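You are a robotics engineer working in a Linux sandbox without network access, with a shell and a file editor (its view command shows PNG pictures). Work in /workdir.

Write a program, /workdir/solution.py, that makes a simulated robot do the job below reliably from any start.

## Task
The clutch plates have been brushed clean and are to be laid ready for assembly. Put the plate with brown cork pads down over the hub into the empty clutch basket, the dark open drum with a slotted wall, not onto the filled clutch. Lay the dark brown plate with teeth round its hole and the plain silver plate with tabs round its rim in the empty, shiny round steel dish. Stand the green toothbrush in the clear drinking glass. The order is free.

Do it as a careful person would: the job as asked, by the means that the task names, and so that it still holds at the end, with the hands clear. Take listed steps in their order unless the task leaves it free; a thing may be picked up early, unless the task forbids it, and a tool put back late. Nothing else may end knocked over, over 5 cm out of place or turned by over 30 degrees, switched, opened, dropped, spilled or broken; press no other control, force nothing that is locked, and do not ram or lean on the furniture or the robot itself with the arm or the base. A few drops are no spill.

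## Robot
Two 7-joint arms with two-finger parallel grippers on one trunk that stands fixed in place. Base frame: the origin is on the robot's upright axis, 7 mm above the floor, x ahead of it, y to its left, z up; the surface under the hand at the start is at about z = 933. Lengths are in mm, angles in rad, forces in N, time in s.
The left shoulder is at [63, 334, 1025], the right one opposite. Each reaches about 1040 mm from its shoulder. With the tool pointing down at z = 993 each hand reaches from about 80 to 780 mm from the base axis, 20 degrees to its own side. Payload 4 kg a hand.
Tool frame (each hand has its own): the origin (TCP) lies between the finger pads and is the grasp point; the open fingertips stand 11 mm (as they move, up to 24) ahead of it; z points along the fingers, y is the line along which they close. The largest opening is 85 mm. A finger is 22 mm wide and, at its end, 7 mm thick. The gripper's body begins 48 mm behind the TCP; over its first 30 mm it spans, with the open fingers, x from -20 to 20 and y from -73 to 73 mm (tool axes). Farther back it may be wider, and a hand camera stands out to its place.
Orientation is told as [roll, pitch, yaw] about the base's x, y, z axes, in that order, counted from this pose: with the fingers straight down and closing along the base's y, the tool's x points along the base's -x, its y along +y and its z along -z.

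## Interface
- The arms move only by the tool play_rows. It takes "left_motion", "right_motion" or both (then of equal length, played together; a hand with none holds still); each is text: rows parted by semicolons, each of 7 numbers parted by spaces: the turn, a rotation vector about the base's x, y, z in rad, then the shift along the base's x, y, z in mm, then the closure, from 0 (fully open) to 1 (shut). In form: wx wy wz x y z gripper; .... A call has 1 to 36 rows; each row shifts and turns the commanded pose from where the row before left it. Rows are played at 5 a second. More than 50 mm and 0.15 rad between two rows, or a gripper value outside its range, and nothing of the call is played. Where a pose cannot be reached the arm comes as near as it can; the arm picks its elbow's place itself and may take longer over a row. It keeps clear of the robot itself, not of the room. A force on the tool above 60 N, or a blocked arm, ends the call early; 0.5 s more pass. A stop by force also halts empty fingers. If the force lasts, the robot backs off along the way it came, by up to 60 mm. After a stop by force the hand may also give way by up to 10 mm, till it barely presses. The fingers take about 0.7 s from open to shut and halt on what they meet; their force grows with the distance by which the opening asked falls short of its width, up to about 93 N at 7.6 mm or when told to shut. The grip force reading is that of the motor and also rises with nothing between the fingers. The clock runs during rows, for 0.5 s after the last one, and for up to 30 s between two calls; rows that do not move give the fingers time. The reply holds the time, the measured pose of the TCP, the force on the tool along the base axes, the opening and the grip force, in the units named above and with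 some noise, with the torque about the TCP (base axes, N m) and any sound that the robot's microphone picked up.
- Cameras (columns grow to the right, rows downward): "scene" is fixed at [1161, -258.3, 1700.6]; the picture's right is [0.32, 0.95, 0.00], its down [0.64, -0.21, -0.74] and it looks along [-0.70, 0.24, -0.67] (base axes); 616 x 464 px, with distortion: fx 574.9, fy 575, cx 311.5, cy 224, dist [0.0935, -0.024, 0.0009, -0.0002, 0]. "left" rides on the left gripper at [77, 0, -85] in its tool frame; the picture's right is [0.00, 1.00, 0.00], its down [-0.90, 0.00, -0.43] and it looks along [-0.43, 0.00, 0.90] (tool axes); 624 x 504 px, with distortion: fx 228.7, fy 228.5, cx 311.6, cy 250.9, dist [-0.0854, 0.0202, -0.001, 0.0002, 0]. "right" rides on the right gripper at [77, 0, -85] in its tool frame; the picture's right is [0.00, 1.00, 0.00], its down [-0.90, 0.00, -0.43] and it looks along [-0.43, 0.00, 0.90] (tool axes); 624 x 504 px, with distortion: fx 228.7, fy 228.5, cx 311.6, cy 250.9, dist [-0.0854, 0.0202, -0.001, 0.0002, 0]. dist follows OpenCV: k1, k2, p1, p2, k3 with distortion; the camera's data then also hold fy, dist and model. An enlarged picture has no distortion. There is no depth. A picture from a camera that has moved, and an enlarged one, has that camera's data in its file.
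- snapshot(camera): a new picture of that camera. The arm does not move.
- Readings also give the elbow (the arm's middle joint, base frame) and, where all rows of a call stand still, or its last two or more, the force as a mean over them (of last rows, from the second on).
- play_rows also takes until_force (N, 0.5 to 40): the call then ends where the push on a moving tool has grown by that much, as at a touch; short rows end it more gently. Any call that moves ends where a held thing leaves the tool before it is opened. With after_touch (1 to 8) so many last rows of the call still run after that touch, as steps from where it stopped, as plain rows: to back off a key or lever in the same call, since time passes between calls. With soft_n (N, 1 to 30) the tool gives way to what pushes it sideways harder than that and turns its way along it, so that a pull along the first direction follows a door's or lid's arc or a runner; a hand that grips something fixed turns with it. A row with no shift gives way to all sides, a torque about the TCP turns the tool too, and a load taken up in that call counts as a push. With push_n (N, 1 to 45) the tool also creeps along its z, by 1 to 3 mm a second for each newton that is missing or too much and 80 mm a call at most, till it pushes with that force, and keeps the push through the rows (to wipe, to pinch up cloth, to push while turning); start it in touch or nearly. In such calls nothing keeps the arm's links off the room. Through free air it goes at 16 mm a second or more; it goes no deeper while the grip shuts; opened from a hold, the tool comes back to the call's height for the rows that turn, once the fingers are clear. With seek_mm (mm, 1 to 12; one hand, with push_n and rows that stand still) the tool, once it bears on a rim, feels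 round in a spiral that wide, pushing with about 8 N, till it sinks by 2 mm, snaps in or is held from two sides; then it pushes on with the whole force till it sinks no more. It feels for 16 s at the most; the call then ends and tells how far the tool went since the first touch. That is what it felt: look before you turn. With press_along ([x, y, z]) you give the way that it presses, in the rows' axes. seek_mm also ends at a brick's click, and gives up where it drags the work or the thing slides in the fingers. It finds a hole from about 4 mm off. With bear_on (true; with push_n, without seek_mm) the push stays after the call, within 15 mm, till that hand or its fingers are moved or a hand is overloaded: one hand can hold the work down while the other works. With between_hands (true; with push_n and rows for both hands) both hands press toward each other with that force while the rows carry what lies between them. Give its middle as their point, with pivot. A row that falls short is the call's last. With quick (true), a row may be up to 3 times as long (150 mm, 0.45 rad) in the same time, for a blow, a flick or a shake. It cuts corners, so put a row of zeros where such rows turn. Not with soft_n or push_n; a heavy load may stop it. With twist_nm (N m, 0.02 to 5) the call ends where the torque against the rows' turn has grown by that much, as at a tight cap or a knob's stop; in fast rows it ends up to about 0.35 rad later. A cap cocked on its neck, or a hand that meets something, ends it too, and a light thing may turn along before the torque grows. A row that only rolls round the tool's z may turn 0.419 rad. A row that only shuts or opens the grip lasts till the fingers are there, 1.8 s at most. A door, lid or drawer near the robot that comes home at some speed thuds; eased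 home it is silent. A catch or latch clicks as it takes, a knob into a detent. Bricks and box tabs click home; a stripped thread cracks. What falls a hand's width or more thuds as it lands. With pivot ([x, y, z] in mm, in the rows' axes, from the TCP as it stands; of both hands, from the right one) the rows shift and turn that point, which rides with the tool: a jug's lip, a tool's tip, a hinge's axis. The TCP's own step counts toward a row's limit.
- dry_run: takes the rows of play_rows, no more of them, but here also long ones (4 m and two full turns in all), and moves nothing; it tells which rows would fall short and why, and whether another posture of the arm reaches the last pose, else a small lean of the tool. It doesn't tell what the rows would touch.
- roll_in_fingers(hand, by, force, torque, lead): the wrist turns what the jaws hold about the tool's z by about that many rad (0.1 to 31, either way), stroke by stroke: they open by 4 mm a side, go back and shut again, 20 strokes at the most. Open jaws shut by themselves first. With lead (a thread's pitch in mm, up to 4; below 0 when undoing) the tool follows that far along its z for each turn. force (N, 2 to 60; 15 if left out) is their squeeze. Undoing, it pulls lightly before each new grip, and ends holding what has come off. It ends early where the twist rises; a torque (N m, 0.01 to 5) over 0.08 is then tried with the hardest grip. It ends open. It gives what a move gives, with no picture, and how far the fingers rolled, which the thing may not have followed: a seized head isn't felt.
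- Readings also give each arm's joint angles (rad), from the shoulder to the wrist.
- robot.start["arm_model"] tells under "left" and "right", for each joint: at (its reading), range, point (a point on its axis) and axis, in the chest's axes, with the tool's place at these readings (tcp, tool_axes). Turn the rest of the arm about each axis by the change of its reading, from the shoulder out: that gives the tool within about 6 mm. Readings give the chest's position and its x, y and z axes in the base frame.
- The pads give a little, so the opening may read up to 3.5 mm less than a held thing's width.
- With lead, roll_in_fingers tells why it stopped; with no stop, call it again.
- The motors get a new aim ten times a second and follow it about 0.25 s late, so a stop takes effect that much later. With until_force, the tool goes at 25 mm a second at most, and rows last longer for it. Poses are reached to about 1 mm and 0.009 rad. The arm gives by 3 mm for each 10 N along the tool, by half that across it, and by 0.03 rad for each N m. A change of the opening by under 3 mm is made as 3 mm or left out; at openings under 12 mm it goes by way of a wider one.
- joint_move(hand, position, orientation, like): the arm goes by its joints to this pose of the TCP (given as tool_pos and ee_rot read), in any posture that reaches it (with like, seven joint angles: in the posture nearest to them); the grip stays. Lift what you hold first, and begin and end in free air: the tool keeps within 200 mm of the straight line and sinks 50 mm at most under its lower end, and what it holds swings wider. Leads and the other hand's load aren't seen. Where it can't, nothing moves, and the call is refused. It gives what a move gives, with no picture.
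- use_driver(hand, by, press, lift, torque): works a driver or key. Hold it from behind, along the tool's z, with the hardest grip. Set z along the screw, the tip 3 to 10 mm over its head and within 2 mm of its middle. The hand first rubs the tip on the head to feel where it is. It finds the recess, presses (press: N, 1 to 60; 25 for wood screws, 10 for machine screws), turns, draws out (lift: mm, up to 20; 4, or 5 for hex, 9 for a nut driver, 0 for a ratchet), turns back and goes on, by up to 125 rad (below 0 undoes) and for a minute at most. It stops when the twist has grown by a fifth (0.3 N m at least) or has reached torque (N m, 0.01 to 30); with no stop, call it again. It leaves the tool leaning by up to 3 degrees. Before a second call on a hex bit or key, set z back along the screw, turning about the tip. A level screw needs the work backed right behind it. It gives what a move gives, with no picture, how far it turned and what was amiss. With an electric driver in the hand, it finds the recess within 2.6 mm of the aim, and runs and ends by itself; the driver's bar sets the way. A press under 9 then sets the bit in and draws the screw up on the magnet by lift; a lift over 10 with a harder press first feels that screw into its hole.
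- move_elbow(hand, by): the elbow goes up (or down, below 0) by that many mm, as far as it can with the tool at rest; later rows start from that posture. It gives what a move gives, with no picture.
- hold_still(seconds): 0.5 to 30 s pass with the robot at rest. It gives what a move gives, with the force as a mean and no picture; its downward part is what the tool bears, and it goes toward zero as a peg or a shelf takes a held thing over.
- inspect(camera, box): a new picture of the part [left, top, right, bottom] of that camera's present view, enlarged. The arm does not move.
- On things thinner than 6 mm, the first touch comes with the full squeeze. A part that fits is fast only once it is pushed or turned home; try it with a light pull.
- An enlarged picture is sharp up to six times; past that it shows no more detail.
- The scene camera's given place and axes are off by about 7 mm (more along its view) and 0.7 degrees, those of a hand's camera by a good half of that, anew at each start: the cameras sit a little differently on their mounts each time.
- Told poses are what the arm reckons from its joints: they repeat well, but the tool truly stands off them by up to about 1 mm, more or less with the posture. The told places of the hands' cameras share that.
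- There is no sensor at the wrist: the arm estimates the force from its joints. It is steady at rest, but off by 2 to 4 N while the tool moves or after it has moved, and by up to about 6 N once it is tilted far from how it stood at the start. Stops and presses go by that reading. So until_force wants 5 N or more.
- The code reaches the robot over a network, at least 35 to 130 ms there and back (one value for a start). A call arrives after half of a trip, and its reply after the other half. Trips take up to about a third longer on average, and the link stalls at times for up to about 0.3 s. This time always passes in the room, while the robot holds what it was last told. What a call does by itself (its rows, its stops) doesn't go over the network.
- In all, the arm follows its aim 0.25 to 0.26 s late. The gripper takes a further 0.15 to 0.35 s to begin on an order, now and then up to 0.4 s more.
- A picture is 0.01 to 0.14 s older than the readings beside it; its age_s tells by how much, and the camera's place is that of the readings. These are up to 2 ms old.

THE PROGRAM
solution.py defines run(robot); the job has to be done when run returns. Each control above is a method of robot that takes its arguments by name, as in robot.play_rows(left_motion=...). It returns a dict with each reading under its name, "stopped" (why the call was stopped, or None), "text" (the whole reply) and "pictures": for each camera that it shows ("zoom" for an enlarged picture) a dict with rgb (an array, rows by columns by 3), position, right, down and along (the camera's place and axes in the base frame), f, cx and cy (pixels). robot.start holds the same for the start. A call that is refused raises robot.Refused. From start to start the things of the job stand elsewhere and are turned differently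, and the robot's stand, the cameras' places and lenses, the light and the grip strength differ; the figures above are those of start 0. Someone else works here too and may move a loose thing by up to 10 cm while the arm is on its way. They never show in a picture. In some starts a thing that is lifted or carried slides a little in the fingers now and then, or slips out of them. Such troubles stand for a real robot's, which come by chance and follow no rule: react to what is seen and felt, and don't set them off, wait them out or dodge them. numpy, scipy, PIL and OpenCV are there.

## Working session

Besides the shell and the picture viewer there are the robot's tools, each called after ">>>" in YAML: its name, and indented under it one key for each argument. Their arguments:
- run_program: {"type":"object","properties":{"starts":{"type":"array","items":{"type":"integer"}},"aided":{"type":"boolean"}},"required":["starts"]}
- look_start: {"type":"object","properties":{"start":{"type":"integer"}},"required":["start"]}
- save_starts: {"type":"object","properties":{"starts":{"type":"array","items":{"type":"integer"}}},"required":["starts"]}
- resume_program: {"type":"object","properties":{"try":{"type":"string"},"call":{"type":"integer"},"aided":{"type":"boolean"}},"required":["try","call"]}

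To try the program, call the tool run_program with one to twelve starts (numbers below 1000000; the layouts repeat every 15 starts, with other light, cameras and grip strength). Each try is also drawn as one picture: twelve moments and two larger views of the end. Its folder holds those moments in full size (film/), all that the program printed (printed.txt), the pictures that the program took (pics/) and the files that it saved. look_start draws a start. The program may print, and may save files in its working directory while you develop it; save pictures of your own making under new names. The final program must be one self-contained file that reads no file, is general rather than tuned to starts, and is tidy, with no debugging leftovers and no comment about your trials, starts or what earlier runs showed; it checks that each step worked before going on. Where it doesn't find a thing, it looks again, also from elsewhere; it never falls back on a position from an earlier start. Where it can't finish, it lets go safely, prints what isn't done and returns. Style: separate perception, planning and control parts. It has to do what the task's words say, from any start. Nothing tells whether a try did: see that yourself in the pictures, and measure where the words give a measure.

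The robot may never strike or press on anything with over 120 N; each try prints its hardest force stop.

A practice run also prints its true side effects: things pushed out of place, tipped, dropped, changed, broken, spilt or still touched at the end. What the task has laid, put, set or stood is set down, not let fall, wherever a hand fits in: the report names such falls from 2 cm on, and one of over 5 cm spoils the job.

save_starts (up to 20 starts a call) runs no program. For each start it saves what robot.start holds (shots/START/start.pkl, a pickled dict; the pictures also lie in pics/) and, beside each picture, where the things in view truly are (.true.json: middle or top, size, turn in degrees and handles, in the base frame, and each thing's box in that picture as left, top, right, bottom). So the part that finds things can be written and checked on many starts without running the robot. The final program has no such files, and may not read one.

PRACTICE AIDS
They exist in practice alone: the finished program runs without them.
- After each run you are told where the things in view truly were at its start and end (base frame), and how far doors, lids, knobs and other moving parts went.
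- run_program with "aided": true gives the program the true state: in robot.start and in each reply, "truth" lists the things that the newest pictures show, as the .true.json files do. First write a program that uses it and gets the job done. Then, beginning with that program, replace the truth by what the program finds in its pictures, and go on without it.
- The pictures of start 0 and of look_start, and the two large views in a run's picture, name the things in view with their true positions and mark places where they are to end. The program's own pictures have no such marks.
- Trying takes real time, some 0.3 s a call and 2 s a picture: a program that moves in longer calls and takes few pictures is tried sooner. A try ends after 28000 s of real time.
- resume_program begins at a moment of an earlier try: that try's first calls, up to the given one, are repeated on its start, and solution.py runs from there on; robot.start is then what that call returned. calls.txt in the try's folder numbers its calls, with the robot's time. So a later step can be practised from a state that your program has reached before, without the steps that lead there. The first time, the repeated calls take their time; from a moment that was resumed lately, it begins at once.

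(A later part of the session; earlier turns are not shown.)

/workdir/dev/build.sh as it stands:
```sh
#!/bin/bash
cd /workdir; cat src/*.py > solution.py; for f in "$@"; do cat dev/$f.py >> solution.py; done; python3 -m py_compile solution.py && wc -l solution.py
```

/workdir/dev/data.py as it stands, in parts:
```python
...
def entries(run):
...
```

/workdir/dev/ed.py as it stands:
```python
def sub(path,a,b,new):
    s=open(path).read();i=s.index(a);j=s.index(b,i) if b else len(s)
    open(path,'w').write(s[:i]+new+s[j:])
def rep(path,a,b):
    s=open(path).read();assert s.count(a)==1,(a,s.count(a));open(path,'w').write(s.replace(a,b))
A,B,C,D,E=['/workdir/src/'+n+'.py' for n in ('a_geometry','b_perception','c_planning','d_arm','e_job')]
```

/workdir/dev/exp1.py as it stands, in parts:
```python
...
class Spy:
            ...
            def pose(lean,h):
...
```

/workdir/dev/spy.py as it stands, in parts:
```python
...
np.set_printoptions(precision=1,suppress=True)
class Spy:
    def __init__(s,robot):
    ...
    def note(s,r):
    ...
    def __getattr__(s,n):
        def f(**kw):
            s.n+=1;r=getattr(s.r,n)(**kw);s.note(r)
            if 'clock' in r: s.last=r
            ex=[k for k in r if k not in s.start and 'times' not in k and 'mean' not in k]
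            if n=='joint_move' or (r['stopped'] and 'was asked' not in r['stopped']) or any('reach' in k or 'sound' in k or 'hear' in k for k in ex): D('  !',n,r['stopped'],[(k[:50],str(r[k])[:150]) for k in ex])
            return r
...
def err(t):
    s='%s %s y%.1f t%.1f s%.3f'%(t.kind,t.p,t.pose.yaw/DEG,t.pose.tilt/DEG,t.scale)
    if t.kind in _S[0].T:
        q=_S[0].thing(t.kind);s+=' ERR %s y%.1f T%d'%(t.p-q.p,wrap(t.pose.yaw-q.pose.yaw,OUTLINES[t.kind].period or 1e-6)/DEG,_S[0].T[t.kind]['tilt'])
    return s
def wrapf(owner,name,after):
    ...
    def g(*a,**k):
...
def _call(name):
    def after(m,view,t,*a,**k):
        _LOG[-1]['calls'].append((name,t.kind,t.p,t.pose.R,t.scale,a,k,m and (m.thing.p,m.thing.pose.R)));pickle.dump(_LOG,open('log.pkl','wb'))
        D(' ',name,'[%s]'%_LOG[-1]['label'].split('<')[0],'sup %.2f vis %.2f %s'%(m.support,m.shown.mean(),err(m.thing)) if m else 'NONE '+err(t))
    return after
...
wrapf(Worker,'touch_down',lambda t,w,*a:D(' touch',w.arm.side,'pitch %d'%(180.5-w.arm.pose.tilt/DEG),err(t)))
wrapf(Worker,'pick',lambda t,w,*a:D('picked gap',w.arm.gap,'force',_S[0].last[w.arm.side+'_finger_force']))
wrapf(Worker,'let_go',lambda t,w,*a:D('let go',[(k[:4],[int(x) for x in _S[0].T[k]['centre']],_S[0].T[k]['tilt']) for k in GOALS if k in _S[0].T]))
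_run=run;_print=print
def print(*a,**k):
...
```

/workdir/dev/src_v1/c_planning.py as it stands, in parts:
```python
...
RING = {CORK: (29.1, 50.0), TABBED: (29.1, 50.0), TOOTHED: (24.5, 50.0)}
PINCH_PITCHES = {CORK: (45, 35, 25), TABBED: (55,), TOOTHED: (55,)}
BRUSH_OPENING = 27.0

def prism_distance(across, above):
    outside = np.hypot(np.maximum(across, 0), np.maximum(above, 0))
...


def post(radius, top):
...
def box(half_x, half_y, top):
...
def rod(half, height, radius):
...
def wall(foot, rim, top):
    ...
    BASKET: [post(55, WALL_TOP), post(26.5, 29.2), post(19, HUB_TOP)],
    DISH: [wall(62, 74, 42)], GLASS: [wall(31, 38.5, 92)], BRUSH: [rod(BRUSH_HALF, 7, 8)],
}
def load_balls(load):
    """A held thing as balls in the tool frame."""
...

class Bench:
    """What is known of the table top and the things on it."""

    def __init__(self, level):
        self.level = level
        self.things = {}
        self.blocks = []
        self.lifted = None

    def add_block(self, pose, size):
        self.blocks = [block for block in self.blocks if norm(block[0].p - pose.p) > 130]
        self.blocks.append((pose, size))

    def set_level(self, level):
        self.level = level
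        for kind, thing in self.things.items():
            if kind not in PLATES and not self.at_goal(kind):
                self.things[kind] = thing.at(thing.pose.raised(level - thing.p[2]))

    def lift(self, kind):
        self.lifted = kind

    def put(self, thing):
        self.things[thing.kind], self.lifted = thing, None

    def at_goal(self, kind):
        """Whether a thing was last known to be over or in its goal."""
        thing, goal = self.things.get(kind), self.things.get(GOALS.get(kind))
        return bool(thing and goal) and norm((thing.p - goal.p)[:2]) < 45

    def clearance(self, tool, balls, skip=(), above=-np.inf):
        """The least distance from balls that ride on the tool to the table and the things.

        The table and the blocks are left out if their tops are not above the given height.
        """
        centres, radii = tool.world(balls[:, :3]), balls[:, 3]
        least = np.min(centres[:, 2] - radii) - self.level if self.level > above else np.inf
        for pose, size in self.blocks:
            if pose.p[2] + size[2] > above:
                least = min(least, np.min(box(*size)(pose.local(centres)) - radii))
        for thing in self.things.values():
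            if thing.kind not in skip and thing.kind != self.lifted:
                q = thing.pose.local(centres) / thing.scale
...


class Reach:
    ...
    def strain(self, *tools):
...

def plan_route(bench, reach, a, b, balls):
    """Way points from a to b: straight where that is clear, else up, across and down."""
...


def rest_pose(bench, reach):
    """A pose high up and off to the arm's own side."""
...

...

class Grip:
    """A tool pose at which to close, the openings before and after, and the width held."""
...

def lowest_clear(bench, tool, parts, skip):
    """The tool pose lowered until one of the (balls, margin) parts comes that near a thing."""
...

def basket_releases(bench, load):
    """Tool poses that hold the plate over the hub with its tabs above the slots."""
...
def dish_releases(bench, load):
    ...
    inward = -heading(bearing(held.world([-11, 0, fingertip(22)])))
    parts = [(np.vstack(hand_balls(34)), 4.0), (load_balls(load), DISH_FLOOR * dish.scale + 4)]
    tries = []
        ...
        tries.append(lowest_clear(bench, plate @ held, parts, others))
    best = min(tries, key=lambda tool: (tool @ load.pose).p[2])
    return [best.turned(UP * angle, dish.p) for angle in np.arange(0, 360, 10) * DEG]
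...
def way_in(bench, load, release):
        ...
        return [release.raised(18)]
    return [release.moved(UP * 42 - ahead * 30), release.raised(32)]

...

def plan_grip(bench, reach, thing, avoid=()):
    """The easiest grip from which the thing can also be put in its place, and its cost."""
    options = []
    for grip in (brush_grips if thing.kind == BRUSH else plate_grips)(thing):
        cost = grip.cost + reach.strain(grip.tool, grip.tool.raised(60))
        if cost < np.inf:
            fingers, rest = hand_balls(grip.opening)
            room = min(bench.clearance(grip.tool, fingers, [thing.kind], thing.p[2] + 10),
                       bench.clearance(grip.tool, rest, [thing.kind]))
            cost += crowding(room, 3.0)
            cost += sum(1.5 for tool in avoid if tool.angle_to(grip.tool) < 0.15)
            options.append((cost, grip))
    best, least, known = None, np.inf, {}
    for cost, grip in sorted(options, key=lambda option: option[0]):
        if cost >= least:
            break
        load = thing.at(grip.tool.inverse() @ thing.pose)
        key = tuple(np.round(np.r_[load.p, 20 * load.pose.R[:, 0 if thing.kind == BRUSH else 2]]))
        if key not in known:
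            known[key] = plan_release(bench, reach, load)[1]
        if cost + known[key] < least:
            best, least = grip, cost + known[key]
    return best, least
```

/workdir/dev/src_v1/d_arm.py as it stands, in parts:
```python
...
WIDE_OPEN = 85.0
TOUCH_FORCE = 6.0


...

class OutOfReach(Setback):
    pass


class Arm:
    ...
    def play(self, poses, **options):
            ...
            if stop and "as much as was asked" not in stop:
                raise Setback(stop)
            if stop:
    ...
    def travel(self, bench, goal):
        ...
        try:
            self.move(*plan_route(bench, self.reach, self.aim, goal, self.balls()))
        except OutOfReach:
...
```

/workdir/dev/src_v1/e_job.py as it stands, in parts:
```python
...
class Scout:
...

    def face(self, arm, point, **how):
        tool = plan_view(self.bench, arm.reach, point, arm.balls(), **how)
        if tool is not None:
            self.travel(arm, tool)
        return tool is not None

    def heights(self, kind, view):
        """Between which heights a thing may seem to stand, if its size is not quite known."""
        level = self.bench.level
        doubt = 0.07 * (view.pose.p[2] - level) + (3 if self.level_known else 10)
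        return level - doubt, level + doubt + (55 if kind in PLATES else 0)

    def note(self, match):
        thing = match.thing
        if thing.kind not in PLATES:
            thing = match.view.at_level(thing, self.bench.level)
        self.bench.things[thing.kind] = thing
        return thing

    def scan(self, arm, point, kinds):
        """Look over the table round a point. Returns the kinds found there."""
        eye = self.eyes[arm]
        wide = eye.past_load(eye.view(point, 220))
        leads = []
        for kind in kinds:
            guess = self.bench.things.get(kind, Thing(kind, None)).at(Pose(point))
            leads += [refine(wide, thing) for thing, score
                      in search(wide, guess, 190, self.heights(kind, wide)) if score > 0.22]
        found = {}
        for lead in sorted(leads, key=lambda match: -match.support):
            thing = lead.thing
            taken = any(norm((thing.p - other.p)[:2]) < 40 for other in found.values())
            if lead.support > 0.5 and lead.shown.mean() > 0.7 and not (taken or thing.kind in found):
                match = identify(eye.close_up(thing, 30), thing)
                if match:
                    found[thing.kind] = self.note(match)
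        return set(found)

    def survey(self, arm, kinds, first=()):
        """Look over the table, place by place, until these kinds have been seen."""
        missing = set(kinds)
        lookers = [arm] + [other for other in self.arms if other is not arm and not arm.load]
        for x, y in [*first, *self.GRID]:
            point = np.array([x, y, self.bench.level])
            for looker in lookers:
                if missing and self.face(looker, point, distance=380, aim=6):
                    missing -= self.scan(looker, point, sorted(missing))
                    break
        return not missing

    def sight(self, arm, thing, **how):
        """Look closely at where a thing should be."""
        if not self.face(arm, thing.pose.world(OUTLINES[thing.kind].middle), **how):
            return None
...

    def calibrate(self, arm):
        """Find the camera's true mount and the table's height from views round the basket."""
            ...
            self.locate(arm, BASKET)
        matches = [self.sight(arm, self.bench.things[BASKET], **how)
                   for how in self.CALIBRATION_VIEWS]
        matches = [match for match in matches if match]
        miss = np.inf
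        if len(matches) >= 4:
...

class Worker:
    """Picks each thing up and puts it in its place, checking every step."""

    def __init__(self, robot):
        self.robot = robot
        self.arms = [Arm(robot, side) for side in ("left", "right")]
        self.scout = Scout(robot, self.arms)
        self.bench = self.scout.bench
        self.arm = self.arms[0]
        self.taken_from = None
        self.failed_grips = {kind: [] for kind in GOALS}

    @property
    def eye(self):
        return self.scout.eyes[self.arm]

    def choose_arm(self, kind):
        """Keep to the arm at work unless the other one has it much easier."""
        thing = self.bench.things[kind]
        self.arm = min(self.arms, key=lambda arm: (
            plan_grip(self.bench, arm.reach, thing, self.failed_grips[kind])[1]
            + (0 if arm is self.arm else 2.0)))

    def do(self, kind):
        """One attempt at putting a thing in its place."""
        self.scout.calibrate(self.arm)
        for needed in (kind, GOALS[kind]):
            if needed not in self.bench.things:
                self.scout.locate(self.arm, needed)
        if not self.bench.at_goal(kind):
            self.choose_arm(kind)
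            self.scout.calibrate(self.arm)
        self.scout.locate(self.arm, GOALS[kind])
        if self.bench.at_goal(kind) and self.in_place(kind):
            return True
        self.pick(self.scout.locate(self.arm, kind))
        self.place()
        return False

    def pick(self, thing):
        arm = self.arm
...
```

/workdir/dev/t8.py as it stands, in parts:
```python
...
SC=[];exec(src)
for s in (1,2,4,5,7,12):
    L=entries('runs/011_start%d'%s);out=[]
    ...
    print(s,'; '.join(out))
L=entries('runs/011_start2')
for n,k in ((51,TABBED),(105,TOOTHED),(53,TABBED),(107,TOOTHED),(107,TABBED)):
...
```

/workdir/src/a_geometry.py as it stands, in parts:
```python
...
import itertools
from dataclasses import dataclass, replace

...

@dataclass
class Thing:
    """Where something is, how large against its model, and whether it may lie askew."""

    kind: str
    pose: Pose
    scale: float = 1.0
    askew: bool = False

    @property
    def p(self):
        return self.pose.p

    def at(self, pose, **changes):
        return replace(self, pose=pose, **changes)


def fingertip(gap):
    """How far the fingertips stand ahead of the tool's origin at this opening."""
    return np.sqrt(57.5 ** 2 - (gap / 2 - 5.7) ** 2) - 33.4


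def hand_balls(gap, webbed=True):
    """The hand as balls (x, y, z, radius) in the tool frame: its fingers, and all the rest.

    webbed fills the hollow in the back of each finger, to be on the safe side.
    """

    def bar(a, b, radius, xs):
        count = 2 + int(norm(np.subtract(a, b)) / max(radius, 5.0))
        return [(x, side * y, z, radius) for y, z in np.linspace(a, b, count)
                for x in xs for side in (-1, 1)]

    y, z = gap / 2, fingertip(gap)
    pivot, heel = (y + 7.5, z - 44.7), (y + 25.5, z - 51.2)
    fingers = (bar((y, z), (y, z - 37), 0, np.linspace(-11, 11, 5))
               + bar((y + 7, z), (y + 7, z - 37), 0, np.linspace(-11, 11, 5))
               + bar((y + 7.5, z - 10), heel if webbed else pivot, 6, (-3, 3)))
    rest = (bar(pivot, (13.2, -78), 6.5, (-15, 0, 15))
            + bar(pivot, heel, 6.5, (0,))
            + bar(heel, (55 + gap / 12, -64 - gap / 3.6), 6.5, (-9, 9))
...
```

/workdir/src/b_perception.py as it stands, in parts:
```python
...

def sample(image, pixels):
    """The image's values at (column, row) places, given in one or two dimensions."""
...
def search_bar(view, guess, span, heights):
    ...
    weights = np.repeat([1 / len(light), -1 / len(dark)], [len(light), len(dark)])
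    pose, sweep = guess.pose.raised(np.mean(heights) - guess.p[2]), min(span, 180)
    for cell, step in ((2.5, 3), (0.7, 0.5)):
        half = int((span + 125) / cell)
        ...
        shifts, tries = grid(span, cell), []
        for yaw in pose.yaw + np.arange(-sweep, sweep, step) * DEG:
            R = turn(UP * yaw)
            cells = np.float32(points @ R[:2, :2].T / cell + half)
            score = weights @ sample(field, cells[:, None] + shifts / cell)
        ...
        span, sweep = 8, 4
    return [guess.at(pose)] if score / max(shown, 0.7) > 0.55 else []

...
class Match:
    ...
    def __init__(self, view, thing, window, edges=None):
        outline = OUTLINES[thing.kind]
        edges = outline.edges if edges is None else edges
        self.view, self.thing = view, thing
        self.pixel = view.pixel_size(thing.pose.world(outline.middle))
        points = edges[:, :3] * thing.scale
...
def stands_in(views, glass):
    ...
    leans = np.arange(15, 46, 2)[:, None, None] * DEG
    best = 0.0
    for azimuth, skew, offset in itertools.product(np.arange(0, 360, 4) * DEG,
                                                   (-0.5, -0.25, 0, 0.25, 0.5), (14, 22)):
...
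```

View /workdir/dev/a.png

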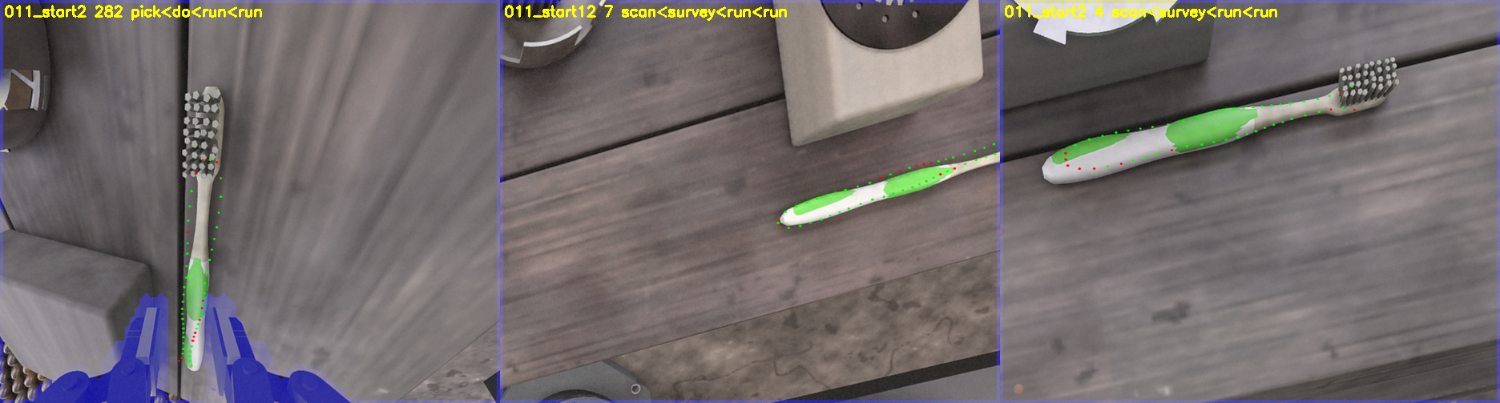

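```bash
cd /workdir && python3 - <<'E'
exec(open('dev/ed.py').read())
rep(B,'''        for yaw in pose.yaw + np.arange(-sweep, sweep, step) * DEG:
            R = turn(UP * yaw)
''','''        for yaw, flip in itertools.product(np.arange(-sweep, sweep, step), (0, 180)):
            R = turn(UP * (pose.yaw + (yaw + flip) * DEG))
''')
rep(B,"min(span, 180)","min(span, 90)")
s=open('/workdir/dev/t8.py').read();s=s[:s.index("L=entries('runs/011_start2')")].replace('(1,2,4,5,7,12)','(2,4,7)')
exec(s)
E
cat dev/tplan.py
```

```text
2 sc4 t0 64 (-0,-2.3,0); si271 t0 82 (-2,-0.5,0); pi274 t0 71 (-2,1.6,-180); si279 t0 81 (-2,-0.5,0); pi282 t0 73 (-1,1.6,-180); pi290 t0 74 (-1,1.5,-180)
4 sc4 t0 89 (-2,2.1,0); si159 t0 88 (-2,-0.2,0); pi162 t0 21; si167 t0 14; si389 t90 56 (-64,3.0,179); pi392 t90 80 (-10,4.0,-1); si406 t90 89 (-1,-3.1,-1); pi409 t90 83 (3,-2.5,-2); si414 t90 86 (-2,-2.4,-1); pi417 t90 81 (-5,-2.4,-1); si441 t0 15; si458 t178 22
7 sc5 t0 90 (-0,-7.2,1); si93 t0 89 (-1,-0.3,0); pi96 t0 87 (-3,-0.2,0); si133 t0 89 (-1,0.4,-0); si393 t178 36; sc398 t178 80 (-0,-4.9,-1); si400 t178 90 (-0,-0.2,0); si404 t178 90 (-1,-0.4,0)
import pickle,json,glob,time,sys
exec(open('src/a_geometry.py').read());exec(open('src/c_planning.py').read())
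NAMES={'cork-lined clutch plate':CORK,'tabbed clutch plate':TABBED,'toothed clutch plate':TOOTHED,'empty clutch basket':BASKET,'steel parts dish':DISH,'green toothbrush':BRUSH,'tumbler':GLASS}
def things(L):
    T={}
    for o in L:
        k=NAMES.get(o['name'])
        if 'offcut' in o['name']: k=SQUARE_BLOCK if o['size'][2]>47 else LONG_BLOCK
        if k: T[k]=Thing(k,Pose(o['centre'][:2]+[o['foot_top_z'][0]],turn(UP*o['yaw']*DEG)),o['size'][0]/111.6 if k==CORK else o['size'][1]/109.6 if k==BASKET else 1)
    return T
def load(s):
    L=[]
    for q in (s,s+15):
      for f in glob.glob(f'shots/{q}/pics/*.true.json'): L=json.load(open(f))['things']+L
    T=things(L);st=pickle.load(open(f'shots/{s}/start.pkl','rb'))
    b=Bench(T[CORK].p[2]);b.things=T
    if BASKET not in T:
        o=[o for o in L if o['name']=='clutch basket'];T[BASKET]=Thing(BASKET,Pose([707,42,b.level],turn(UP*o[0]['yaw']*DEG) if o else None),T[CORK].scale)
    if SQUARE_BLOCK not in T: T[SQUARE_BLOCK]=Thing(SQUARE_BLOCK,T[TABBED].pose.moved([30,8,-50]))
    return st,b
if __name__=='__main__':
  for s in range(15):
    st,b=load(s);R={h:Reach(st,h) for h in('left','right')};out=[];t=time.time()
    for k in GOALS:
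        r={h:plan_grip(b,R[h],b.things[k]) for h in R};h=min(r,key=lambda h:r[h][1]);g,c=r[h]
        if g is None: out.append(k[:4]+' NONE');continue
        ld=b.things[k].at(g.tool.inverse()@b.things[k].pose);rel,c2=plan_release(b,R[h],ld)
        f=lambda T:'%d@%d d%d b%.1f'%(180-T.tilt/DEG,bearing(T.R[:,0])/DEG,*R[h].posture(T)[:2])
        P=rel@ld.pose
        out.append('%s %s %.1f/%.1f %s > %s h%d t%d'%(k[:4],h[0],c,max(v[1] for v in r.values()),f(g.tool),f(rel),P.p[2]-b.level,P.tilt/DEG))
    print(s,'%.1fs'%(time.time()-t),' | '.join(out))
```

```bash
cd /workdir && python3 - <<'E'
exec(open('dev/ed.py').read())
rep(B,"np.arange(-sweep, sweep, step), (0, 180)):","np.arange(-sweep, sweep, step), flips):")
rep(B,"    for cell, step in ((2.5, 3), (0.7, 0.5)):","    flips = (0, 180) if span > 12 else (0,)\n    for cell, step in ((2.5, 3), (0.7, 0.5)):")
rep(B,"max(shown, 0.7) > 0.55","max(shown, 0.7) > 0.58")
rep(B,'''    best = 0.0
    for azimuth, skew''','''    best = 0.0
    for azimuth, skew''')

sub(C,"PINCH_PITCHES =","def prism_distance",'''PINCH_PITCHES = {CORK: (45, 35, 25), TABBED: (45, 55), TOOTHED: (45, 55)}
DEEP_PITCHES = (30, 40, 20, 50)
GRIP_DEPTH = 9.0
BRUSH_OPENING = 27.0


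''')
rep(C,"    DISH: [wall(62, 74, 42)], GLASS: [wall(31, 38.5, 92)], BRUSH: [rod(BRUSH_HALF, 7, 8)],","    DISH: [wall(62, 74, 42), post(64, DISH_FLOOR)], GLASS: [wall(31, 38.5, 92)],\n    BRUSH: [rod(BRUSH_HALF, 7, 8)],")
sub(C,"class Bench:","    def clearance",'''class Bench:
    """What is known of the table top and the things on it.

    A thing that is absent has been lifted, or was not seen where it is listed.
    """

    def __init__(self, level):
        self.level = level
        self.things, self.absent = {}, set()
        self.blocks = []

    def put(self, thing):
        self.things[thing.kind] = thing
        self.absent.discard(thing.kind)

    def add_block(self, pose, size):
        self.blocks = [block for block in self.blocks if norm(block[0].p - pose.p) > 130]
        self.blocks.append((pose, size))

    def set_level(self, level):
        self.level = level
        for kind, thing in self.things.items():
            if kind not in PLATES and not self.at_goal(kind):
                self.things[kind] = thing.at(thing.pose.raised(level - thing.p[2]))

    def at_goal(self, kind, within=45.0):
        """Whether a thing was last known to be over or in its goal."""
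        thing, goal = self.things.get(kind), self.things.get(GOALS.get(kind))
        return bool(thing and goal) and norm((thing.p - goal.p)[:2]) < within

    def is_laid(self, plate):
        """Whether a plate lies right down in its goal."""
        within, height = (6, 9) if plate.kind == CORK else (22, DISH_FLOOR + 14)
        return self.at_goal(plate.kind, within) and plate.p[2] < self.level + height

    def edge_ahead(self, plate, direction):
        """The way from a plate's middle to that edge of its block which lies in this direction."""
        for pose, size in self.blocks:
            place, along = pose.local(plate.p), direction @ pose.R
            axis = np.argmax(abs(along))
            if box(*size)(place[None])[0] < 5 and abs(along[axis]) > 0.97:
                sign = np.sign(along[axis])
                return pose.R[:, axis] * sign * max(size[axis] - sign * place[axis], 1.0)
        return None

''')
rep(C,"thing.kind != self.lifted","thing.kind not in self.absent")
sub(C,"def plan_route","def rest_pose",'''def plan_detour(bench, reach, a, b, load):
    """A way point that keeps a load from passing over other things, as far as it can."""
    shadow = np.array([[0, 0, 0, 70.0]])

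    def cost(via):
        corners = [np.append((tool @ load.pose).p[:2], bench.level) for tool in (a, via, b)]
        total = 30 * reach.strain(via)
        for start, end in itertools.pairwise(corners):
            over = [bench.clearance(Pose(place), shadow, [GOALS[load.kind]], bench.level) < 0
                    for place in np.linspace(start, end, 12)]
            total += norm(end - start) * (1 + 5 * np.mean(over))
        return total

    line = reach.line(a, b, 20, 0.12)
    aside = heading(bearing(b.p - a.p) + np.pi / 2)
    return min((line[int(share * len(line))].moved(aside * offset) for share in (0.5, 0.3, 0.7)
                for offset in sorted(range(-160, 161, 20), key=abs)), key=cost)


def plan_route(bench, reach, a, b, balls, load):
    """Way points from a to b: straight where that is clear, else up, across and down."""
    corners = [a, b]
    if load and norm((b.p - a.p)[:2]) > 120:
        corners.insert(1, plan_detour(bench, reach, a, b, load))
    margin = min(18.0, bench.clearance(a, balls) - 1, bench.clearance(b, balls) - 1)
    for level in min(a.p[2], b.p[2]) + np.arange(0, 260, 10):
        high = [corner.raised(max(0.0, level - corner.p[2])) for corner in corners]
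        path = high[:1] + [tool for ends in itertools.pairwise(high)
                           for tool in reach.line(*ends, 20, 0.12)]
        if all(bench.clearance(tool, balls) > max(margin, 6.0) for tool in path):
            break
        margin = min(18.0, margin + 4)
    return high + [b]


''')
sub(C,"class Grip:","def lowest_clear",'''@dataclass
class Grip:
    """How a thing is taken.

    hold is the tool's pose in the thing's frame, with the fingertips level with its underside;
    they are meant to sink by depth below that. edge is the way to the edge of the thing's block,
    if it has to be drawn out over it first.
    """

    hold: Pose
    opening: float
    squeeze: float
    cost: float
    depth: float = 0.0
    edge: np.ndarray = None

    def on(self, thing, height=0.0):
        return thing.pose @ self.hold.raised(height)


def pinch_pose(corner, ahead, pitch, width):
    """The tool pitched toward ahead, camera on that side, its pads' lowest edge at corner."""
    R = axes(ahead, ahead * np.sin(pitch) - UP * np.cos(pitch))
    return Pose(corner - R @ [-11 * np.sign(pitch), 0, fingertip(width)], R)


def ring_grips(plate, pitches, depth, cost):
    """Grips across the ring between two tabs, with one finger in the hole and one outside."""
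    for rank, pitch in enumerate(np.multiply(pitches, DEG)):
        behind = depth * np.tan(pitch)
        chord = min(behind + depth / np.tan(pitch), 22 / np.cos(pitch))
        inner, outer = np.multiply(RING[plate.kind], plate.scale)
        width = outer - np.sqrt(inner ** 2 - chord ** 2 / 4)
        for azimuth, side in itertools.product(np.arange(30, 360, AZIMUTH_STEP[plate.kind]), (-90, 90)):
            ahead = heading((azimuth + side) * DEG)
            corner = heading(azimuth * DEG) * (outer - width / 2) + ahead * (behind - chord / 2)
            yield Grip(pinch_pose(corner, ahead, pitch, width), width + (6 if depth else 9),
                       width - 6.5, cost + 0.5 * rank, depth), plate.pose.R @ heading(azimuth * DEG)


def plate_grips(bench, plate):
    """Deep grips where the fingertips can get below the plate, and pinches where they can't.

    Flat fingertips ride up over so thin an edge; the corners of a pitched tool bite on it.
    """
    for grip, outward in ring_grips(plate, DEEP_PITCHES, GRIP_DEPTH, 0.0):
        if plate.pose.tilt < 5 * DEG:
            grip.edge = bench.edge_ahead(plate, outward)
            if grip.edge is not None:
                grip.cost += norm(grip.edge) / 15
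                yield grip
        elif bench.clearance(grip.on(plate, -GRIP_DEPTH), hand_balls(grip.opening)[0],
                             [plate.kind]) > 0:
            yield grip
    for grip, _ in ring_grips(plate, PINCH_PITCHES[plate.kind], 0.0, 10.0):
        yield grip


def brush_grips():
    """Pinches across the thick of the handle, with the camera toward the head."""
    for pitch, along, roll, skew in itertools.product((-25, -12, 0, 12), (4, -6),
                                                      (0, -12, 12, -22, 22), (0, -12, 12)):
        middle = np.array([along, 0.0, 0.0])
        hold = pinch_pose(middle, heading(skew * DEG), pitch * DEG, 12.0)
        hold = hold.turned([roll * DEG, 0, 0], middle).raised(abs(roll) * 0.3)
        cost = abs(pitch + 25) / 40 + abs(along - 4) / 12 + abs(roll) / 8 + abs(skew) / 8
        yield Grip(hold, BRUSH_OPENING, 4.0, cost)


''')
rep(C,"GRIP_DEPTH = 9.0","AZIMUTH_STEP = {CORK: 60, TABBED: 60, TOOTHED: 15}\nGRIP_DEPTH = 9.0")
rep(C,"np.arange(30, 360, AZIMUTH_STEP[plate.kind])","range(30, 390, AZIMUTH_STEP[plate.kind])")
sub(C,"def lowest_clear","def basket_releases",'''def lowest_clear(bench, tool, balls, skip):
    """The tool pose lowered until the balls come within 4 mm of something."""
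    for step in (16, 4, 1):
        while bench.clearance(tool.raised(-step), balls, skip) > 4:
            tool = tool.raised(-step)
    return tool


''')
sub(C,"    parts = [(np.vstack(hand_balls(34)), 4.0)","    best = min(tries",'''    balls = np.vstack([*hand_balls(34), load_balls(load)])
    tries = []
    for lean, unpitch, shift in itertools.product((0, 4, 8), (0, 4, 8), (0, 3, 6)):
        tilt = (np.cross(UP, inward) * lean + np.cross(UP, ahead) * unpitch) * DEG
        plate = Pose(dish.p + unit(2 * inward + ahead) * shift + UP * 70, turn(tilt))
        tries.append((lowest_clear(bench, plate @ held, balls, others), lean + unpitch + shift))
''')
rep(C,"    best = min(tries, key=lambda tool: (tool @ load.pose).p[2])","    best, _ = min(tries, key=lambda entry: (entry[0] @ load.pose).p[2] + entry[1] / 2)")
rep(C,"[release.moved(UP * 42 - ahead * 30), release.raised(32)]","[release.moved(UP * 46 - ahead * 20), release.raised(36)]")
sub(C,"def plan_grip",None,'''def plan_grip(bench, reach, thing, avoid=()):
    """The easiest grip from which the thing can also be put in its place, and its cost."""
    options = []
    for grip in brush_grips() if thing.kind == BRUSH else plate_grips(bench, thing):
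        tools = [grip.on(thing), grip.on(thing, -grip.depth)]
        if grip.edge is not None:
            tools[1] = tools[1].moved(grip.edge - 8 * unit(grip.edge))
        cost = grip.cost + reach.strain(*tools, grip.on(thing, 60), tools[1].raised(60))
        if cost < np.inf:
            fingers, rest = hand_balls(grip.opening)
            room = min(min(bench.clearance(tool, fingers, [thing.kind], thing.p[2] + 10),
                           bench.clearance(tool, rest, [thing.kind])) for tool in tools)
            cost += crowding(room, 3.0)
            cost += sum(1.5 for tool in avoid if tool.angle_to(tools[0]) < 0.15)
            options.append((cost, grip))
    best, least, known = None, np.inf, {}
    for cost, grip in sorted(options, key=lambda option: option[0]):
        if cost >= least:
            break
        load = thing.at(grip.hold.inverse())
        key = tuple(np.round(np.r_[load.p, 20 * load.pose.R[:, 0 if thing.kind == BRUSH else 2]]))
        if key not in known:
            known[key] = plan_release(bench, reach, load)[1]
        if cost + known[key] < least:
            best, least = grip, cost + known[key]
    return best, least


''')
rep(D,"plan_route(bench, self.reach, self.aim, goal, self.balls()))","plan_route(bench, self.reach, self.aim, goal, self.balls(), self.load))")
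E
cat > dev/tplan.py <<'E'
exec(open('/workdir/dev/data.py').read())
NAMES={'cork-lined clutch plate':CORK,'tabbed clutch plate':TABBED,'toothed clutch plate':TOOTHED,'empty clutch basket':BASKET,'steel parts dish':DISH,'green toothbrush':BRUSH,'tumbler':GLASS}
def load(s):
    L=[]
    for q in (s,s+15):
      for f in glob.glob(f'shots/{q}/pics/*.true.json'): L=json.load(open(f))['things']+L
    T={}
    for o in L:
        k=NAMES.get(o['name'])
        if 'offcut' in o['name']: k='sq' if o['size'][2]>47 else 'lo'
        if k: T[k]=Thing(k,Pose(o['centre'][:2]+[o['foot_top_z'][0]],turn(UP*o['yaw']*DEG)),o['size'][0]/111.6 if k==CORK else o['size'][1]/109.6 if k==BASKET else 1)
    st=pickle.load(open(f'shots/{s}/start.pkl','rb'))
    b=Bench(T[CORK].p[2]);b.things=T
    if BASKET not in T: T[BASKET]=Thing(BASKET,Pose([707,42,b.level],turn(UP*28*DEG)),T[CORK].scale)
    if 'sq' not in T: T['sq']=Thing('sq',Pose(T[TABBED].p+[30,8,-50]))
    b.add_block(T.pop('sq').pose,(66,66,50));b.add_block(T.pop('lo').pose,(81,46,45))
    return st,b
def plan(b,R,k,brief=False):
    r={h:plan_grip(b,R[h],b.things[k]) for h in R};h=min(r,key=lambda h:r[h][1]+2*(h=='right'));g,c=r[h]
    if g is None: return k[:6]+' NONE'
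    ld=b.things[k].at(g.hold.inverse());rel,c2=plan_release(b,R[h],ld)
    f=lambda T:'%d@%d'%(180.5-T.tilt/DEG,bearing(T.R[:,0])/DEG)
    P=rel@ld.pose
    return '%s %.1f %s%s>%s h%d t%d'%(h[0],c,f(g.on(b.things[k])),'' if g.edge is None else ' e%d'%(bearing(g.edge)/DEG),f(rel),P.p[2]-b.level,P.tilt/DEG)
if __name__=='__main__':
  for s in range(15):
    st,b=load(s);R={h:Reach(st,h) for h in('left','right')};t=time.time()
    out=[plan(b,R,k) for k in GOALS]
    print(s,'%.1fs'%(time.time()-t),' | '.join(out))
E
python3 dev/tplan.py
```

```text
0 1.6s l 2.8 30@-94 e176>30@-27 h22 t3 | l 3.7 30@-4 e86>30@-19 h20 t0 | l 10.6 45@34>45@-94 h43 t0 | l 1.5 12@118>50@-80 h96 t62
1 1.5s l 2.8 30@-89 e-180>30@-27 h22 t3 | l 3.6 30@0 e91>30@-10 h20 t0 | l 10.2 45@47>45@-89 h43 t0 | l 1.7 180@-115>62@-69 h96 t62
2 1.9s l 4.2 40@-92 e178>40@-26 h22 t4 | l 4.9 40@-1 e88>40@-10 h22 t0 | l 11.3 35@-38>35@-32 h46 t0 | l 4.5 22@-91>64@-109 h96 t61
3 1.5s l 2.8 30@-90 e-180>30@-27 h22 t3 | l 3.6 30@0 e90>30@-19 h20 t0 | l 10.2 45@-38>45@-90 h45 t0 | l 0.7 25@-101>37@-90 h96 t62
4 1.8s l 2.8 30@-87 e-180>30@-17 h22 t4 | l 3.5 30@3 e93>30@0 h20 t0 | l 10.2 45@-39>45@32 h44 t0 | l 1.5 12@105>50@-80 h96 t62
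5 1.5s l 2.8 30@-96 e174>30@-37 h22 t4 | l 3.8 30@-6 e84>30@-19 h20 t0 | l 10.2 45@21>45@-96 h44 t0 | l 0.9 12@-76>50@-90 h96 t62
6 1.4s l 2.8 30@-88 e-178>30@-47 h22 t3 | l 3.6 30@2 e92>30@-40 h20 t0 | l 10.4 45@-53>45@-88 h43 t0 | l 0.9 25@-91>37@-69 h96 t62
7 1.7s l 2.8 30@-93 e177>30@-27 h22 t3 | l 3.7 30@-2 e87>30@-10 h20 t0 | l 10.4 45@-18>45@-93 h43 t0 | l 1.1 12@89>50@-90 h96 t62
8 1.7s l 2.8 30@-88 e-180>30@-27 h22 t3 | l 3.6 30@2 e92>30@0 h20 t0 | l 10.2 45@52>45@-88 h45 t0 | l 2.0 12@123>50@-69 h96 t62
9 1.6s l 2.8 30@-89 e-179>30@-37 h22 t4 | l 3.7 30@0 e91>30@-19 h20 t0 | l 10.2 45@36>45@-89 h45 t0 | l 1.4 180@-76>62@-90 h96 t62
10 1.5s l 2.9 30@-95 e-180>30@-27 h22 t3 | l 3.7 30@-5 e85>30@-19 h20 t0 | l 10.2 45@-64>45@-95 h43 t0 | l 1.3 180@63>62@-80 h96 t62
11 1.5s l 2.8 30@-89 e-179>30@-27 h22 t3 | l 3.9 30@0 e91>30@-19 h20 t0 | l 10.4 45@45>45@-89 h43 t0 | l 0.7 12@34>50@-90 h96 t62
12 1.7s l 2.8 30@-88 e-180>30@-27 h22 t3 | l 3.5 30@2 e92>30@0 h20 t0 | l 10.2 45@-56>45@-88 h45 t0 | l 2.8 17@-85>51@-96 h96 t62
13 1.6s l 2.7 30@-87 e-177>30@-27 h22 t3 | l 3.6 30@3 e93>30@0 h20 t0 | l 10.1 45@-45>45@-87 h46 t0 | l 1.4 180@-100>62@-69 h96 t62
14 1.6s l 2.7 30@-85 e-175>30@-27 h22 t3 | l 3.6 30@4 e95>30@-10 h20 t0 | l 10.1 45@-38>45@-85 h45 t0 | l 1.5 12@100>50@-59 h96 t62
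```

```bash
cd /workdir && python3 - <<'E'
exec(open('dev/ed.py').read())
sub(E,"    def face(self","    def heights",'''    def face(self, arm, point, **how):
        """Turn a camera on a point: this arm's if it can. Returns that eye, or None."""
        for looker in [arm] if arm.load else sorted(self.arms, key=lambda other: other is not arm):
            tool = plan_view(self.bench, looker.reach, point, looker.balls(), **how)
            if tool is not None:
                self.travel(looker, tool)
                return self.eyes[looker]
        return None

''')
sub(E,"    def note(self","    def calibrate",'''    def note(self, match):
        """Enter a thing on the bench; what stands on the table is scaled to do so."""
        thing, level = match.thing, self.bench.level
        if thing.pose.tilt < 2.5 * DEG:
            thing = thing.at(Pose(thing.p, turn(UP * thing.pose.yaw)))
        if thing.kind not in PLATES or (not thing.askew and thing.p[2] < level + 12):
            thing = match.view.at_level(thing, level)
        self.bench.put(thing)
        return thing

    def scan(self, arm, place, kinds):
        """Look over the table round a place. Returns the kinds found there."""
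        point = np.array([*place[:2], self.bench.level])
        eye = self.face(arm, point, distance=380, aim=6)
        if not eye:
            return set()
        wide = eye.past_load(eye.view(point, 220))
        leads = []
        for kind in kinds:
            guess = self.bench.things.get(kind, Thing(kind, None)).at(Pose(point))
            poses = leaning_poses(point) if guess.askew else ()
            leads += [refine(wide, thing)
                      for thing in search(wide, guess, 190, self.heights(kind, wide), poses)]
        found = {}
        for lead in sorted(leads, key=lambda match: -match.support):
            thing = lead.thing
            likely = lead.support > OUTLINES[thing.kind].needs - 0.17 and lead.shown.mean() > 0.7
            if likely and thing.kind not in found and all(norm((thing.p - other.p)[:2]) > 40
                                                          for other in found.values()):
                match = identify(eye.close_up(thing, 30), thing)
                if match:
                    found[thing.kind] = self.note(match)
        return set(found)

    def survey(self, arm):
        """Look over the table, place by place, until all things have been seen."""
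        missing = {*GOALS, *GOALS.values()}
        for place in self.GRID:
            if missing:
                missing -= self.scan(arm, place, sorted(missing))

    def sight(self, arm, thing, **how):
        """Look closely at where a thing should be."""
        eye = self.face(arm, thing.pose.world(OUTLINES[thing.kind].middle), **how)
        if not eye:
            return None
        view = eye.close_up(thing, 28)
        return recognise(view, thing, 25, self.heights(thing.kind, view))

    def locate(self, arm, kind):
        """Find where a thing is now; if it is not where it was, look round for it."""
        bench, known = self.bench, self.bench.things.get(kind)
        how = dict(pitch=25, distance=250, aim=-4) if arm.load else {}
        match = known and self.sight(arm, known, **how)
        places = self.GRID
        if known:
            places = sorted([known.p[:2], *places], key=lambda place: norm(place - known.p[:2]))
        for place in places[:3] if arm.load else places:
            if not match and self.scan(arm, place, [kind]):
                match = self.sight(arm, bench.things[kind], **how)
        if not match:
            if known:
                bench.things[kind] = known.at(known.pose, askew=kind in GOALS)
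            raise Impasse(f"the {kind} was not found")
        thing = self.note(match)
        if kind in PLATES and thing.p[2] > bench.level + 38 and thing.pose.tilt < 5 * DEG:
            view = self.face(arm, thing.p).view(thing.p, 120)
            bench.add_block(*find_block(view, thing, bench.level))
        return thing

''')
rep(E,'''        matches = [self.sight(arm, self.bench.things[BASKET], **how)
                   for how in self.CALIBRATION_VIEWS]
        matches = [match for match in matches if match]
''','''        basket = self.bench.things[BASKET]
        matches = [self.sight(arm, basket, **how) for how in self.CALIBRATION_VIEWS
                   if plan_view(self.bench, arm.reach, basket.middle, arm.balls(), **how)]
        matches = [match for match in matches if match]
''')
s=open(E).read()
s=s.replace("basket.middle","middle_of(basket)").replace("thing.pose.world(OUTLINES[thing.kind].middle)","middle_of(thing)")
s=s.replace('''        outline = OUTLINES[thing.kind]
        return self.past_load(self.view(thing.pose.world(outline.middle), outline.radius + margin))''','''        return self.past_load(self.view(middle_of(thing), OUTLINES[thing.kind].radius + margin))''')
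open(E,'w').write(s)
rep(B,"def sample(image",'''def middle_of(thing):
    return thing.pose.world(OUTLINES[thing.kind].middle)


def sample(image''')
rep(B,"view.pixel_size(thing.pose.world(outline.middle))","view.pixel_size(middle_of(thing))")
rep(D,'''class OutOfReach(Setback):
    pass
''','''class Impasse(Setback):
    """A setback that is likely to come again as long as nothing changes."""


class OutOfReach(Setback):
    """The arm fell short of a pose."""
''')
sub(E,"class Worker:",None,'''class Worker:
    """Picks each thing up and puts it in its place, checking every step."""

    def __init__(self, robot):
        self.robot = robot
        self.arms = [Arm(robot, side) for side in ("left", "right")]
        self.scout = Scout(robot, self.arms)
        self.bench = self.scout.bench
        self.arm = self.arms[0]
        self.taken_from = None
        self.failed_grips = {kind: [] for kind in GOALS}

    @property
    def eye(self):
        return self.scout.eyes[self.arm]

    def attempt(self, kind):
        """Tell whether a thing is in its place; if it is not, try once to put it there."""
        self.scout.calibrate(self.arm)
        goal = self.scout.locate(self.arm, GOALS[kind])
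        if kind == BRUSH and self.bench.at_goal(BRUSH, 110) and self.brush_stands(goal):
            return True
        thing = self.scout.locate(self.arm, kind)
        if kind in PLATES and self.bench.is_laid(thing):
            return True
        if kind == CORK and self.bench.at_goal(CORK, 20):
            self.ease_in(thing, goal)
            return False
        arm = self.handier_arm(thing)
        if arm is not self.arm:
            self.arm = arm
            self.scout.calibrate(arm)
            self.scout.locate(arm, goal.kind)
            thing = self.scout.locate(arm, kind)
        self.pick(thing)
        self.place()
        return False

    def handier_arm(self, thing):
        """The arm at work, unless the other one has it much easier."""
        return min(self.arms, key=lambda arm: (0 if arm is self.arm else 2.0) + plan_grip(
            self.bench, arm.reach, thing, self.failed_grips[thing.kind])[1])

    def pick(self, thing):
        arm, failed = self.arm, self.failed_grips[thing.kind]
        grip, _ = plan_grip(self.bench, arm.reach, thing, failed)
        if grip is None:
            raise Impasse(f"there is no room to grip the {thing.kind}")
        arm.opening = grip.opening
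        self.scout.travel(arm, grip.on(thing, 60))
        thing = self.look_again(thing, thing.p[2]).thing
        failed.append(grip.on(thing))
        if arm.move(grip.on(thing, 20 if thing.kind == BRUSH else 14), step=5, until_force=12):
            raise Setback("something is in the hand's way")
        thing = self.touch_down(thing, grip)
        if grip.edge is not None:
            thing = self.draw_over_edge(thing, grip)
        self.taken_from = arm.pose.raised(1.0 if thing.kind == BRUSH else BACK_OFF)
        arm.set_fingers(grip.squeeze, self.taken_from)
        arm.load = thing.at(arm.pose.inverse() @ thing.pose, askew=True)
        self.bench.absent.add(thing.kind)
        arm.move(arm.aim.raised(10 + grip.depth), step=3)
        self.check_load()
        failed.pop()

    def look_again(self, thing, level=None):
        """Match a thing that lies under the open hand, at a given level if that is known."""
        view = self.eye.close_up(thing, 15)
        match = recognise(view, thing, 10, thing.p[2] + np.array([-8, 8]), shown=0.3)
        if not match or norm(match.thing.p - thing.p) > 14:
            raise Setback(f"the {thing.kind} has moved")
        match = turned_like(match, thing)
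        if thing.pose.tilt < 2.5 * DEG:
            flat = match.thing.at(Pose(match.thing.p, turn(UP * match.thing.pose.yaw)))
            match.thing = flat if level is None else view.at_level(flat, level)
        return match

    def touch_down(self, thing, grip):
        """Lower the open fingers onto what the thing lies on, which tells its height and size."""
        arm = self.arm
        match = self.look_again(thing, thing.p[2])
        thing = match.thing
        for clear in (14 if thing.kind == BRUSH else 6, 3):
            arm.settle(grip.on(thing, clear))
            touched = arm.feel(grip.on(thing, -GRIP_DEPTH))
            error = arm.pose.p[2] - grip.on(thing).p[2]
            if error > 5.5:
                raise Setback(f"the fingers came down on top of the {thing.kind}")
            if not touched or (thing.askew and abs(error) > 2):
                break
            thing = match.view.at_level(match.thing, thing.p[2] + error)
            if norm(grip.on(thing).p - arm.pose.p) < 1.5:
                break
        return thing

    def draw_over_edge(self, plate, grip):
        """Draw a plate out by its hole, bit by bit, until the fingers sink beside its block."""
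        arm, start, outward = self.arm, plate.p, unit(grip.edge)
        for _ in range(16):
            if arm.pose.p[2] < grip.on(plate, -grip.depth / 2).p[2]:
                return plate
            step = np.clip((start + grip.edge - plate.p) @ outward - 16, 4, 9)
            arm.move(grip.on(plate, 0.2).moved(outward * (step + 5)), step=3)
            plate = self.look_again(plate.at(plate.pose.moved(outward * step)), start[2]).thing
            arm.settle(grip.on(plate, 1.5))
            arm.feel(grip.on(plate, -grip.depth))
        raise Setback(f"the {plate.kind} could not be drawn over the edge")

    def check_load(self):
        """Make sure that the load is held, and see how."""
        arm = self.arm
        if not arm.holds():
            raise Setback(f"the {arm.load.kind} is not in the fingers")
        if arm.load.kind in PLATES:
            held = arm.load.at(arm.pose @ arm.load.pose)
            match = follow(self.eye.view(held.p, 70), held)
            if not match:
                raise Setback(f"the {held.kind} does not sit right in the fingers")
            arm.load = held.at(arm.pose.inverse() @ match.thing.pose)

    def plan_release(self, near=None):
        release, _ = plan_release(self.bench, self.arm.reach, self.arm.load, near)
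        if release is None:
            raise Setback(f"the {GOALS[self.arm.load.kind]} is out of reach")
        return release

    def sees_goal(self):
        """Whether the load's goal is still under it."""
        goal = self.bench.things[GOALS[self.arm.load.kind]]
        match = follow_goal(self.eye.close_up(goal, 10), goal)
        if match and goal.kind == BASKET:
            self.bench.put(match.thing)
        return bool(match)

    def bring_down(self):
        """Bring the load to where it can be let go. False if its goal is not there."""
        arm = self.arm
        release = self.plan_release()
        self.scout.travel(arm, way_in(self.bench, arm.load, release)[0])
        self.check_load()
        if not self.sees_goal():
            return False
        release = self.plan_release(release)
        way = way_in(self.bench, arm.load, release)
        arm.move(*way, release, step=5, until_force=8)
        if arm.pose.p[2] > release.p[2] + 5 or not self.sees_goal():
            arm.move(*way[::-1], step=10)
            return False
        if arm.load.kind == CORK:
            self.line_up(release)
        return True

    def line_up(self, release):
        """Bring the held plate's middle and tabs exactly over the hub and the slots."""
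        arm = self.arm
        for _ in range(3):
            self.check_load()
            release = self.plan_release(release)
            now, wanted = arm.pose @ arm.load.pose, release @ arm.load.pose
            if norm((wanted.p - now.p)[:2]) < 0.4 and abs(wrap(wanted.yaw - now.yaw)) < 0.007:
                break
            arm.settle(release)

    def place(self):
        arm = self.arm
        kind = arm.load.kind
        for _ in range(3):
            if self.bring_down():
                break
            self.scout.locate(arm, GOALS[kind])
        else:
            raise Setback(f"the {kind} could not be brought into the {GOALS[kind]}")
        self.let_go({CORK: 4.5, BRUSH: 10}.get(kind, 8))
        back = -arm.aim.R[:, 2] * 45 + UP * 15 if kind == BRUSH else UP * 45
        arm.move(arm.reach.within(arm.aim.moved(back)), step=12)
        arm.opening = WIDE_OPEN

    def let_go(self, wider):
        arm = self.arm
        pose = arm.pose @ arm.load.pose
        self.bench.put(arm.load.at(Pose(pose.p, turn(UP * pose.yaw))
                                   if arm.load.kind in PLATES else pose))
        arm.load = None
        arm.set_fingers(arm.gap + wider)

    def brush_stands(self, glass):
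        """Look from two sides whether the brush stands in the glass."""
        point, views = glass.p + UP * 80, []
        for aside in (40, -40):
            eye = self.scout.face(self.arm, point, aside=aside, pitch=35, distance=280, aim=5)
            if eye:
                views.append(eye.view(point, 100))
        return bool(views) and stands_in(views, glass) > 0.85

    def ease_in(self, plate, basket):
        raise Impasse("the cork plate has not sunk into the basket")

    def recover(self):
        """After a setback: put back what is still held, and get clear."""
        arm = self.arm
        with suppress(Setback, self.robot.Refused):
            if arm.load and arm.holds():
                if norm(arm.pose.p - self.taken_from.p) > 30:
                    self.scout.travel(arm, self.taken_from.raised(40))
                arm.feel(self.taken_from, step=4)
        with suppress(Setback, self.robot.Refused):
            if arm.load:
                self.let_go(6 if arm.holds() else 13)
        with suppress(Setback, self.robot.Refused):
            if self.bench.clearance(arm.pose, arm.balls()) < 40:
                arm.move(arm.reach.within(arm.aim.raised(60)), step=12)
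        arm.opening = WIDE_OPEN

    def work_at(self, kind, attempts):
        """Try to put a thing in its place. Returns None if it is there, else what went wrong."""
        trouble, impasses = "it did not stay there", 0
        for _ in range(attempts):
            try:
                if self.attempt(kind):
                    return None
            except (Setback, self.robot.Refused) as setback:
                trouble, impasses = str(setback), impasses + isinstance(setback, Impasse)
                print(f"{kind}: {trouble}")
                self.recover()
            if impasses > 1:
                break
        return trouble


def run(robot):
    worker = Worker(robot)
    with suppress(Setback, robot.Refused):
        worker.scout.survey(worker.arm)
    undone = dict.fromkeys(GOALS)
    for attempts in (8, 5):
        undone = {kind: trouble for kind in undone if (trouble := worker.work_at(kind, attempts))}
    for arm in worker.arms:
        with suppress(Setback, robot.Refused):
            worker.scout.rest(arm)
    for kind, trouble in undone.items():
        print(f"Not done: the {kind} is not in the {GOALS[kind]} ({trouble}).")
    if not undone:
        print("Done.")
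''')
rep(A,"from dataclasses","from contextlib import suppress\nfrom dataclasses")
rep(D,"TOUCH_FORCE = 6.0","TOUCH_FORCE = 6.0\nBACK_OFF = 0.0")
rep(E,'''    def look_again(self, thing, level=None):
        """Match a thing that lies under the open hand, at a given level if that is known."""''','''    def look_again(self, thing):
        """Match a thing that lies under the open hand; if it lies flat, at its known level."""''')
rep(E,"flat if level is None else view.at_level(flat, level)","view.at_level(flat, thing.p[2])")
s=open(E).read();s=s.replace("look_again(thing, thing.p[2])","look_again(thing)").replace("outward * step)), start[2])","outward * step)))");open(E,'w').write(s)
rep(D,"raise Setback(stop)",'raise Setback(stop.split(";")[0])')
S='dev/spy.py'
rep(S,'''D(' ',name,'[%s]'%_LOG[-1]['label'].split('<')[0],''','''(m or not _LOG[-1]['label'].startswith('scan')) and D(' ',name[:8],'[%s]'%_LOG[-1]['label'].split('<')[0],''')
rep(S,"wrapf(Worker,'pick'","wrapf(Worker,'draw_over_edge',lambda t,w,p,g:D(' drawn depth %.1f'%(g.on(t).p[2]-w.arm.pose.p[2]),err(t),'margin',[round(-box(*np.array(o['size'][:2])/2,99)(Pose(o['centre'],turn(UP*o['yaw']*DEG)).local(t.p)[None])[0],1) for k,o in _S[0].T.items() if k in('square','long') and norm(o['centre']-t.p)<110]))\nwrapf(Worker,'pick'")
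rep(S,"D('  !',n,r['stopped'],[(k[:50],str(r[k])[:150]) for k in ex])","D('  !',n,str(r['stopped'])[:70],[(k[:50],str(r[k])[:100]) for k in ex if 'allow' not in k and 'stopped' not in k])")
rep(S,"s='%s %s y%.1f t%.1f s%.3f'%(t.kind,t.p,t.pose.yaw/DEG,t.pose.tilt/DEG,t.scale)","s='%s %d,%d,%d t%.0f s%.3f'%(t.kind[:6],*t.p,t.pose.tilt/DEG,t.scale)")
rep(S,"s+=' ERR %s y%.1f T%d'%(t.p-q.p,","s+=' E %.1f,%.1f,%.1f y%.0f T%d'%(*(t.p-q.p),")
rep(S,"D('let go',[(k[:4],[int(x) for x in _S[0].T[k]['centre']],_S[0].T[k]['tilt']) for k in GOALS if k in _S[0].T])","D('let go',err(_K[-1]))")
rep(S,"wrapf(Worker,'let_go'","_K=[];wrapf(Bench,'put',lambda r,b,t:_K.append(t))\nwrapf(Worker,'let_go'")
rep(S,"            s.n+=1;r=","            if s.last['clock']>_LIMIT: raise SystemError('time limit')\n            s.n+=1;r=")
rep(S,"class Spy:","_LIMIT=520\nclass Spy:")
E
dev/build.sh spy
```

```text
1675 solution.py
```

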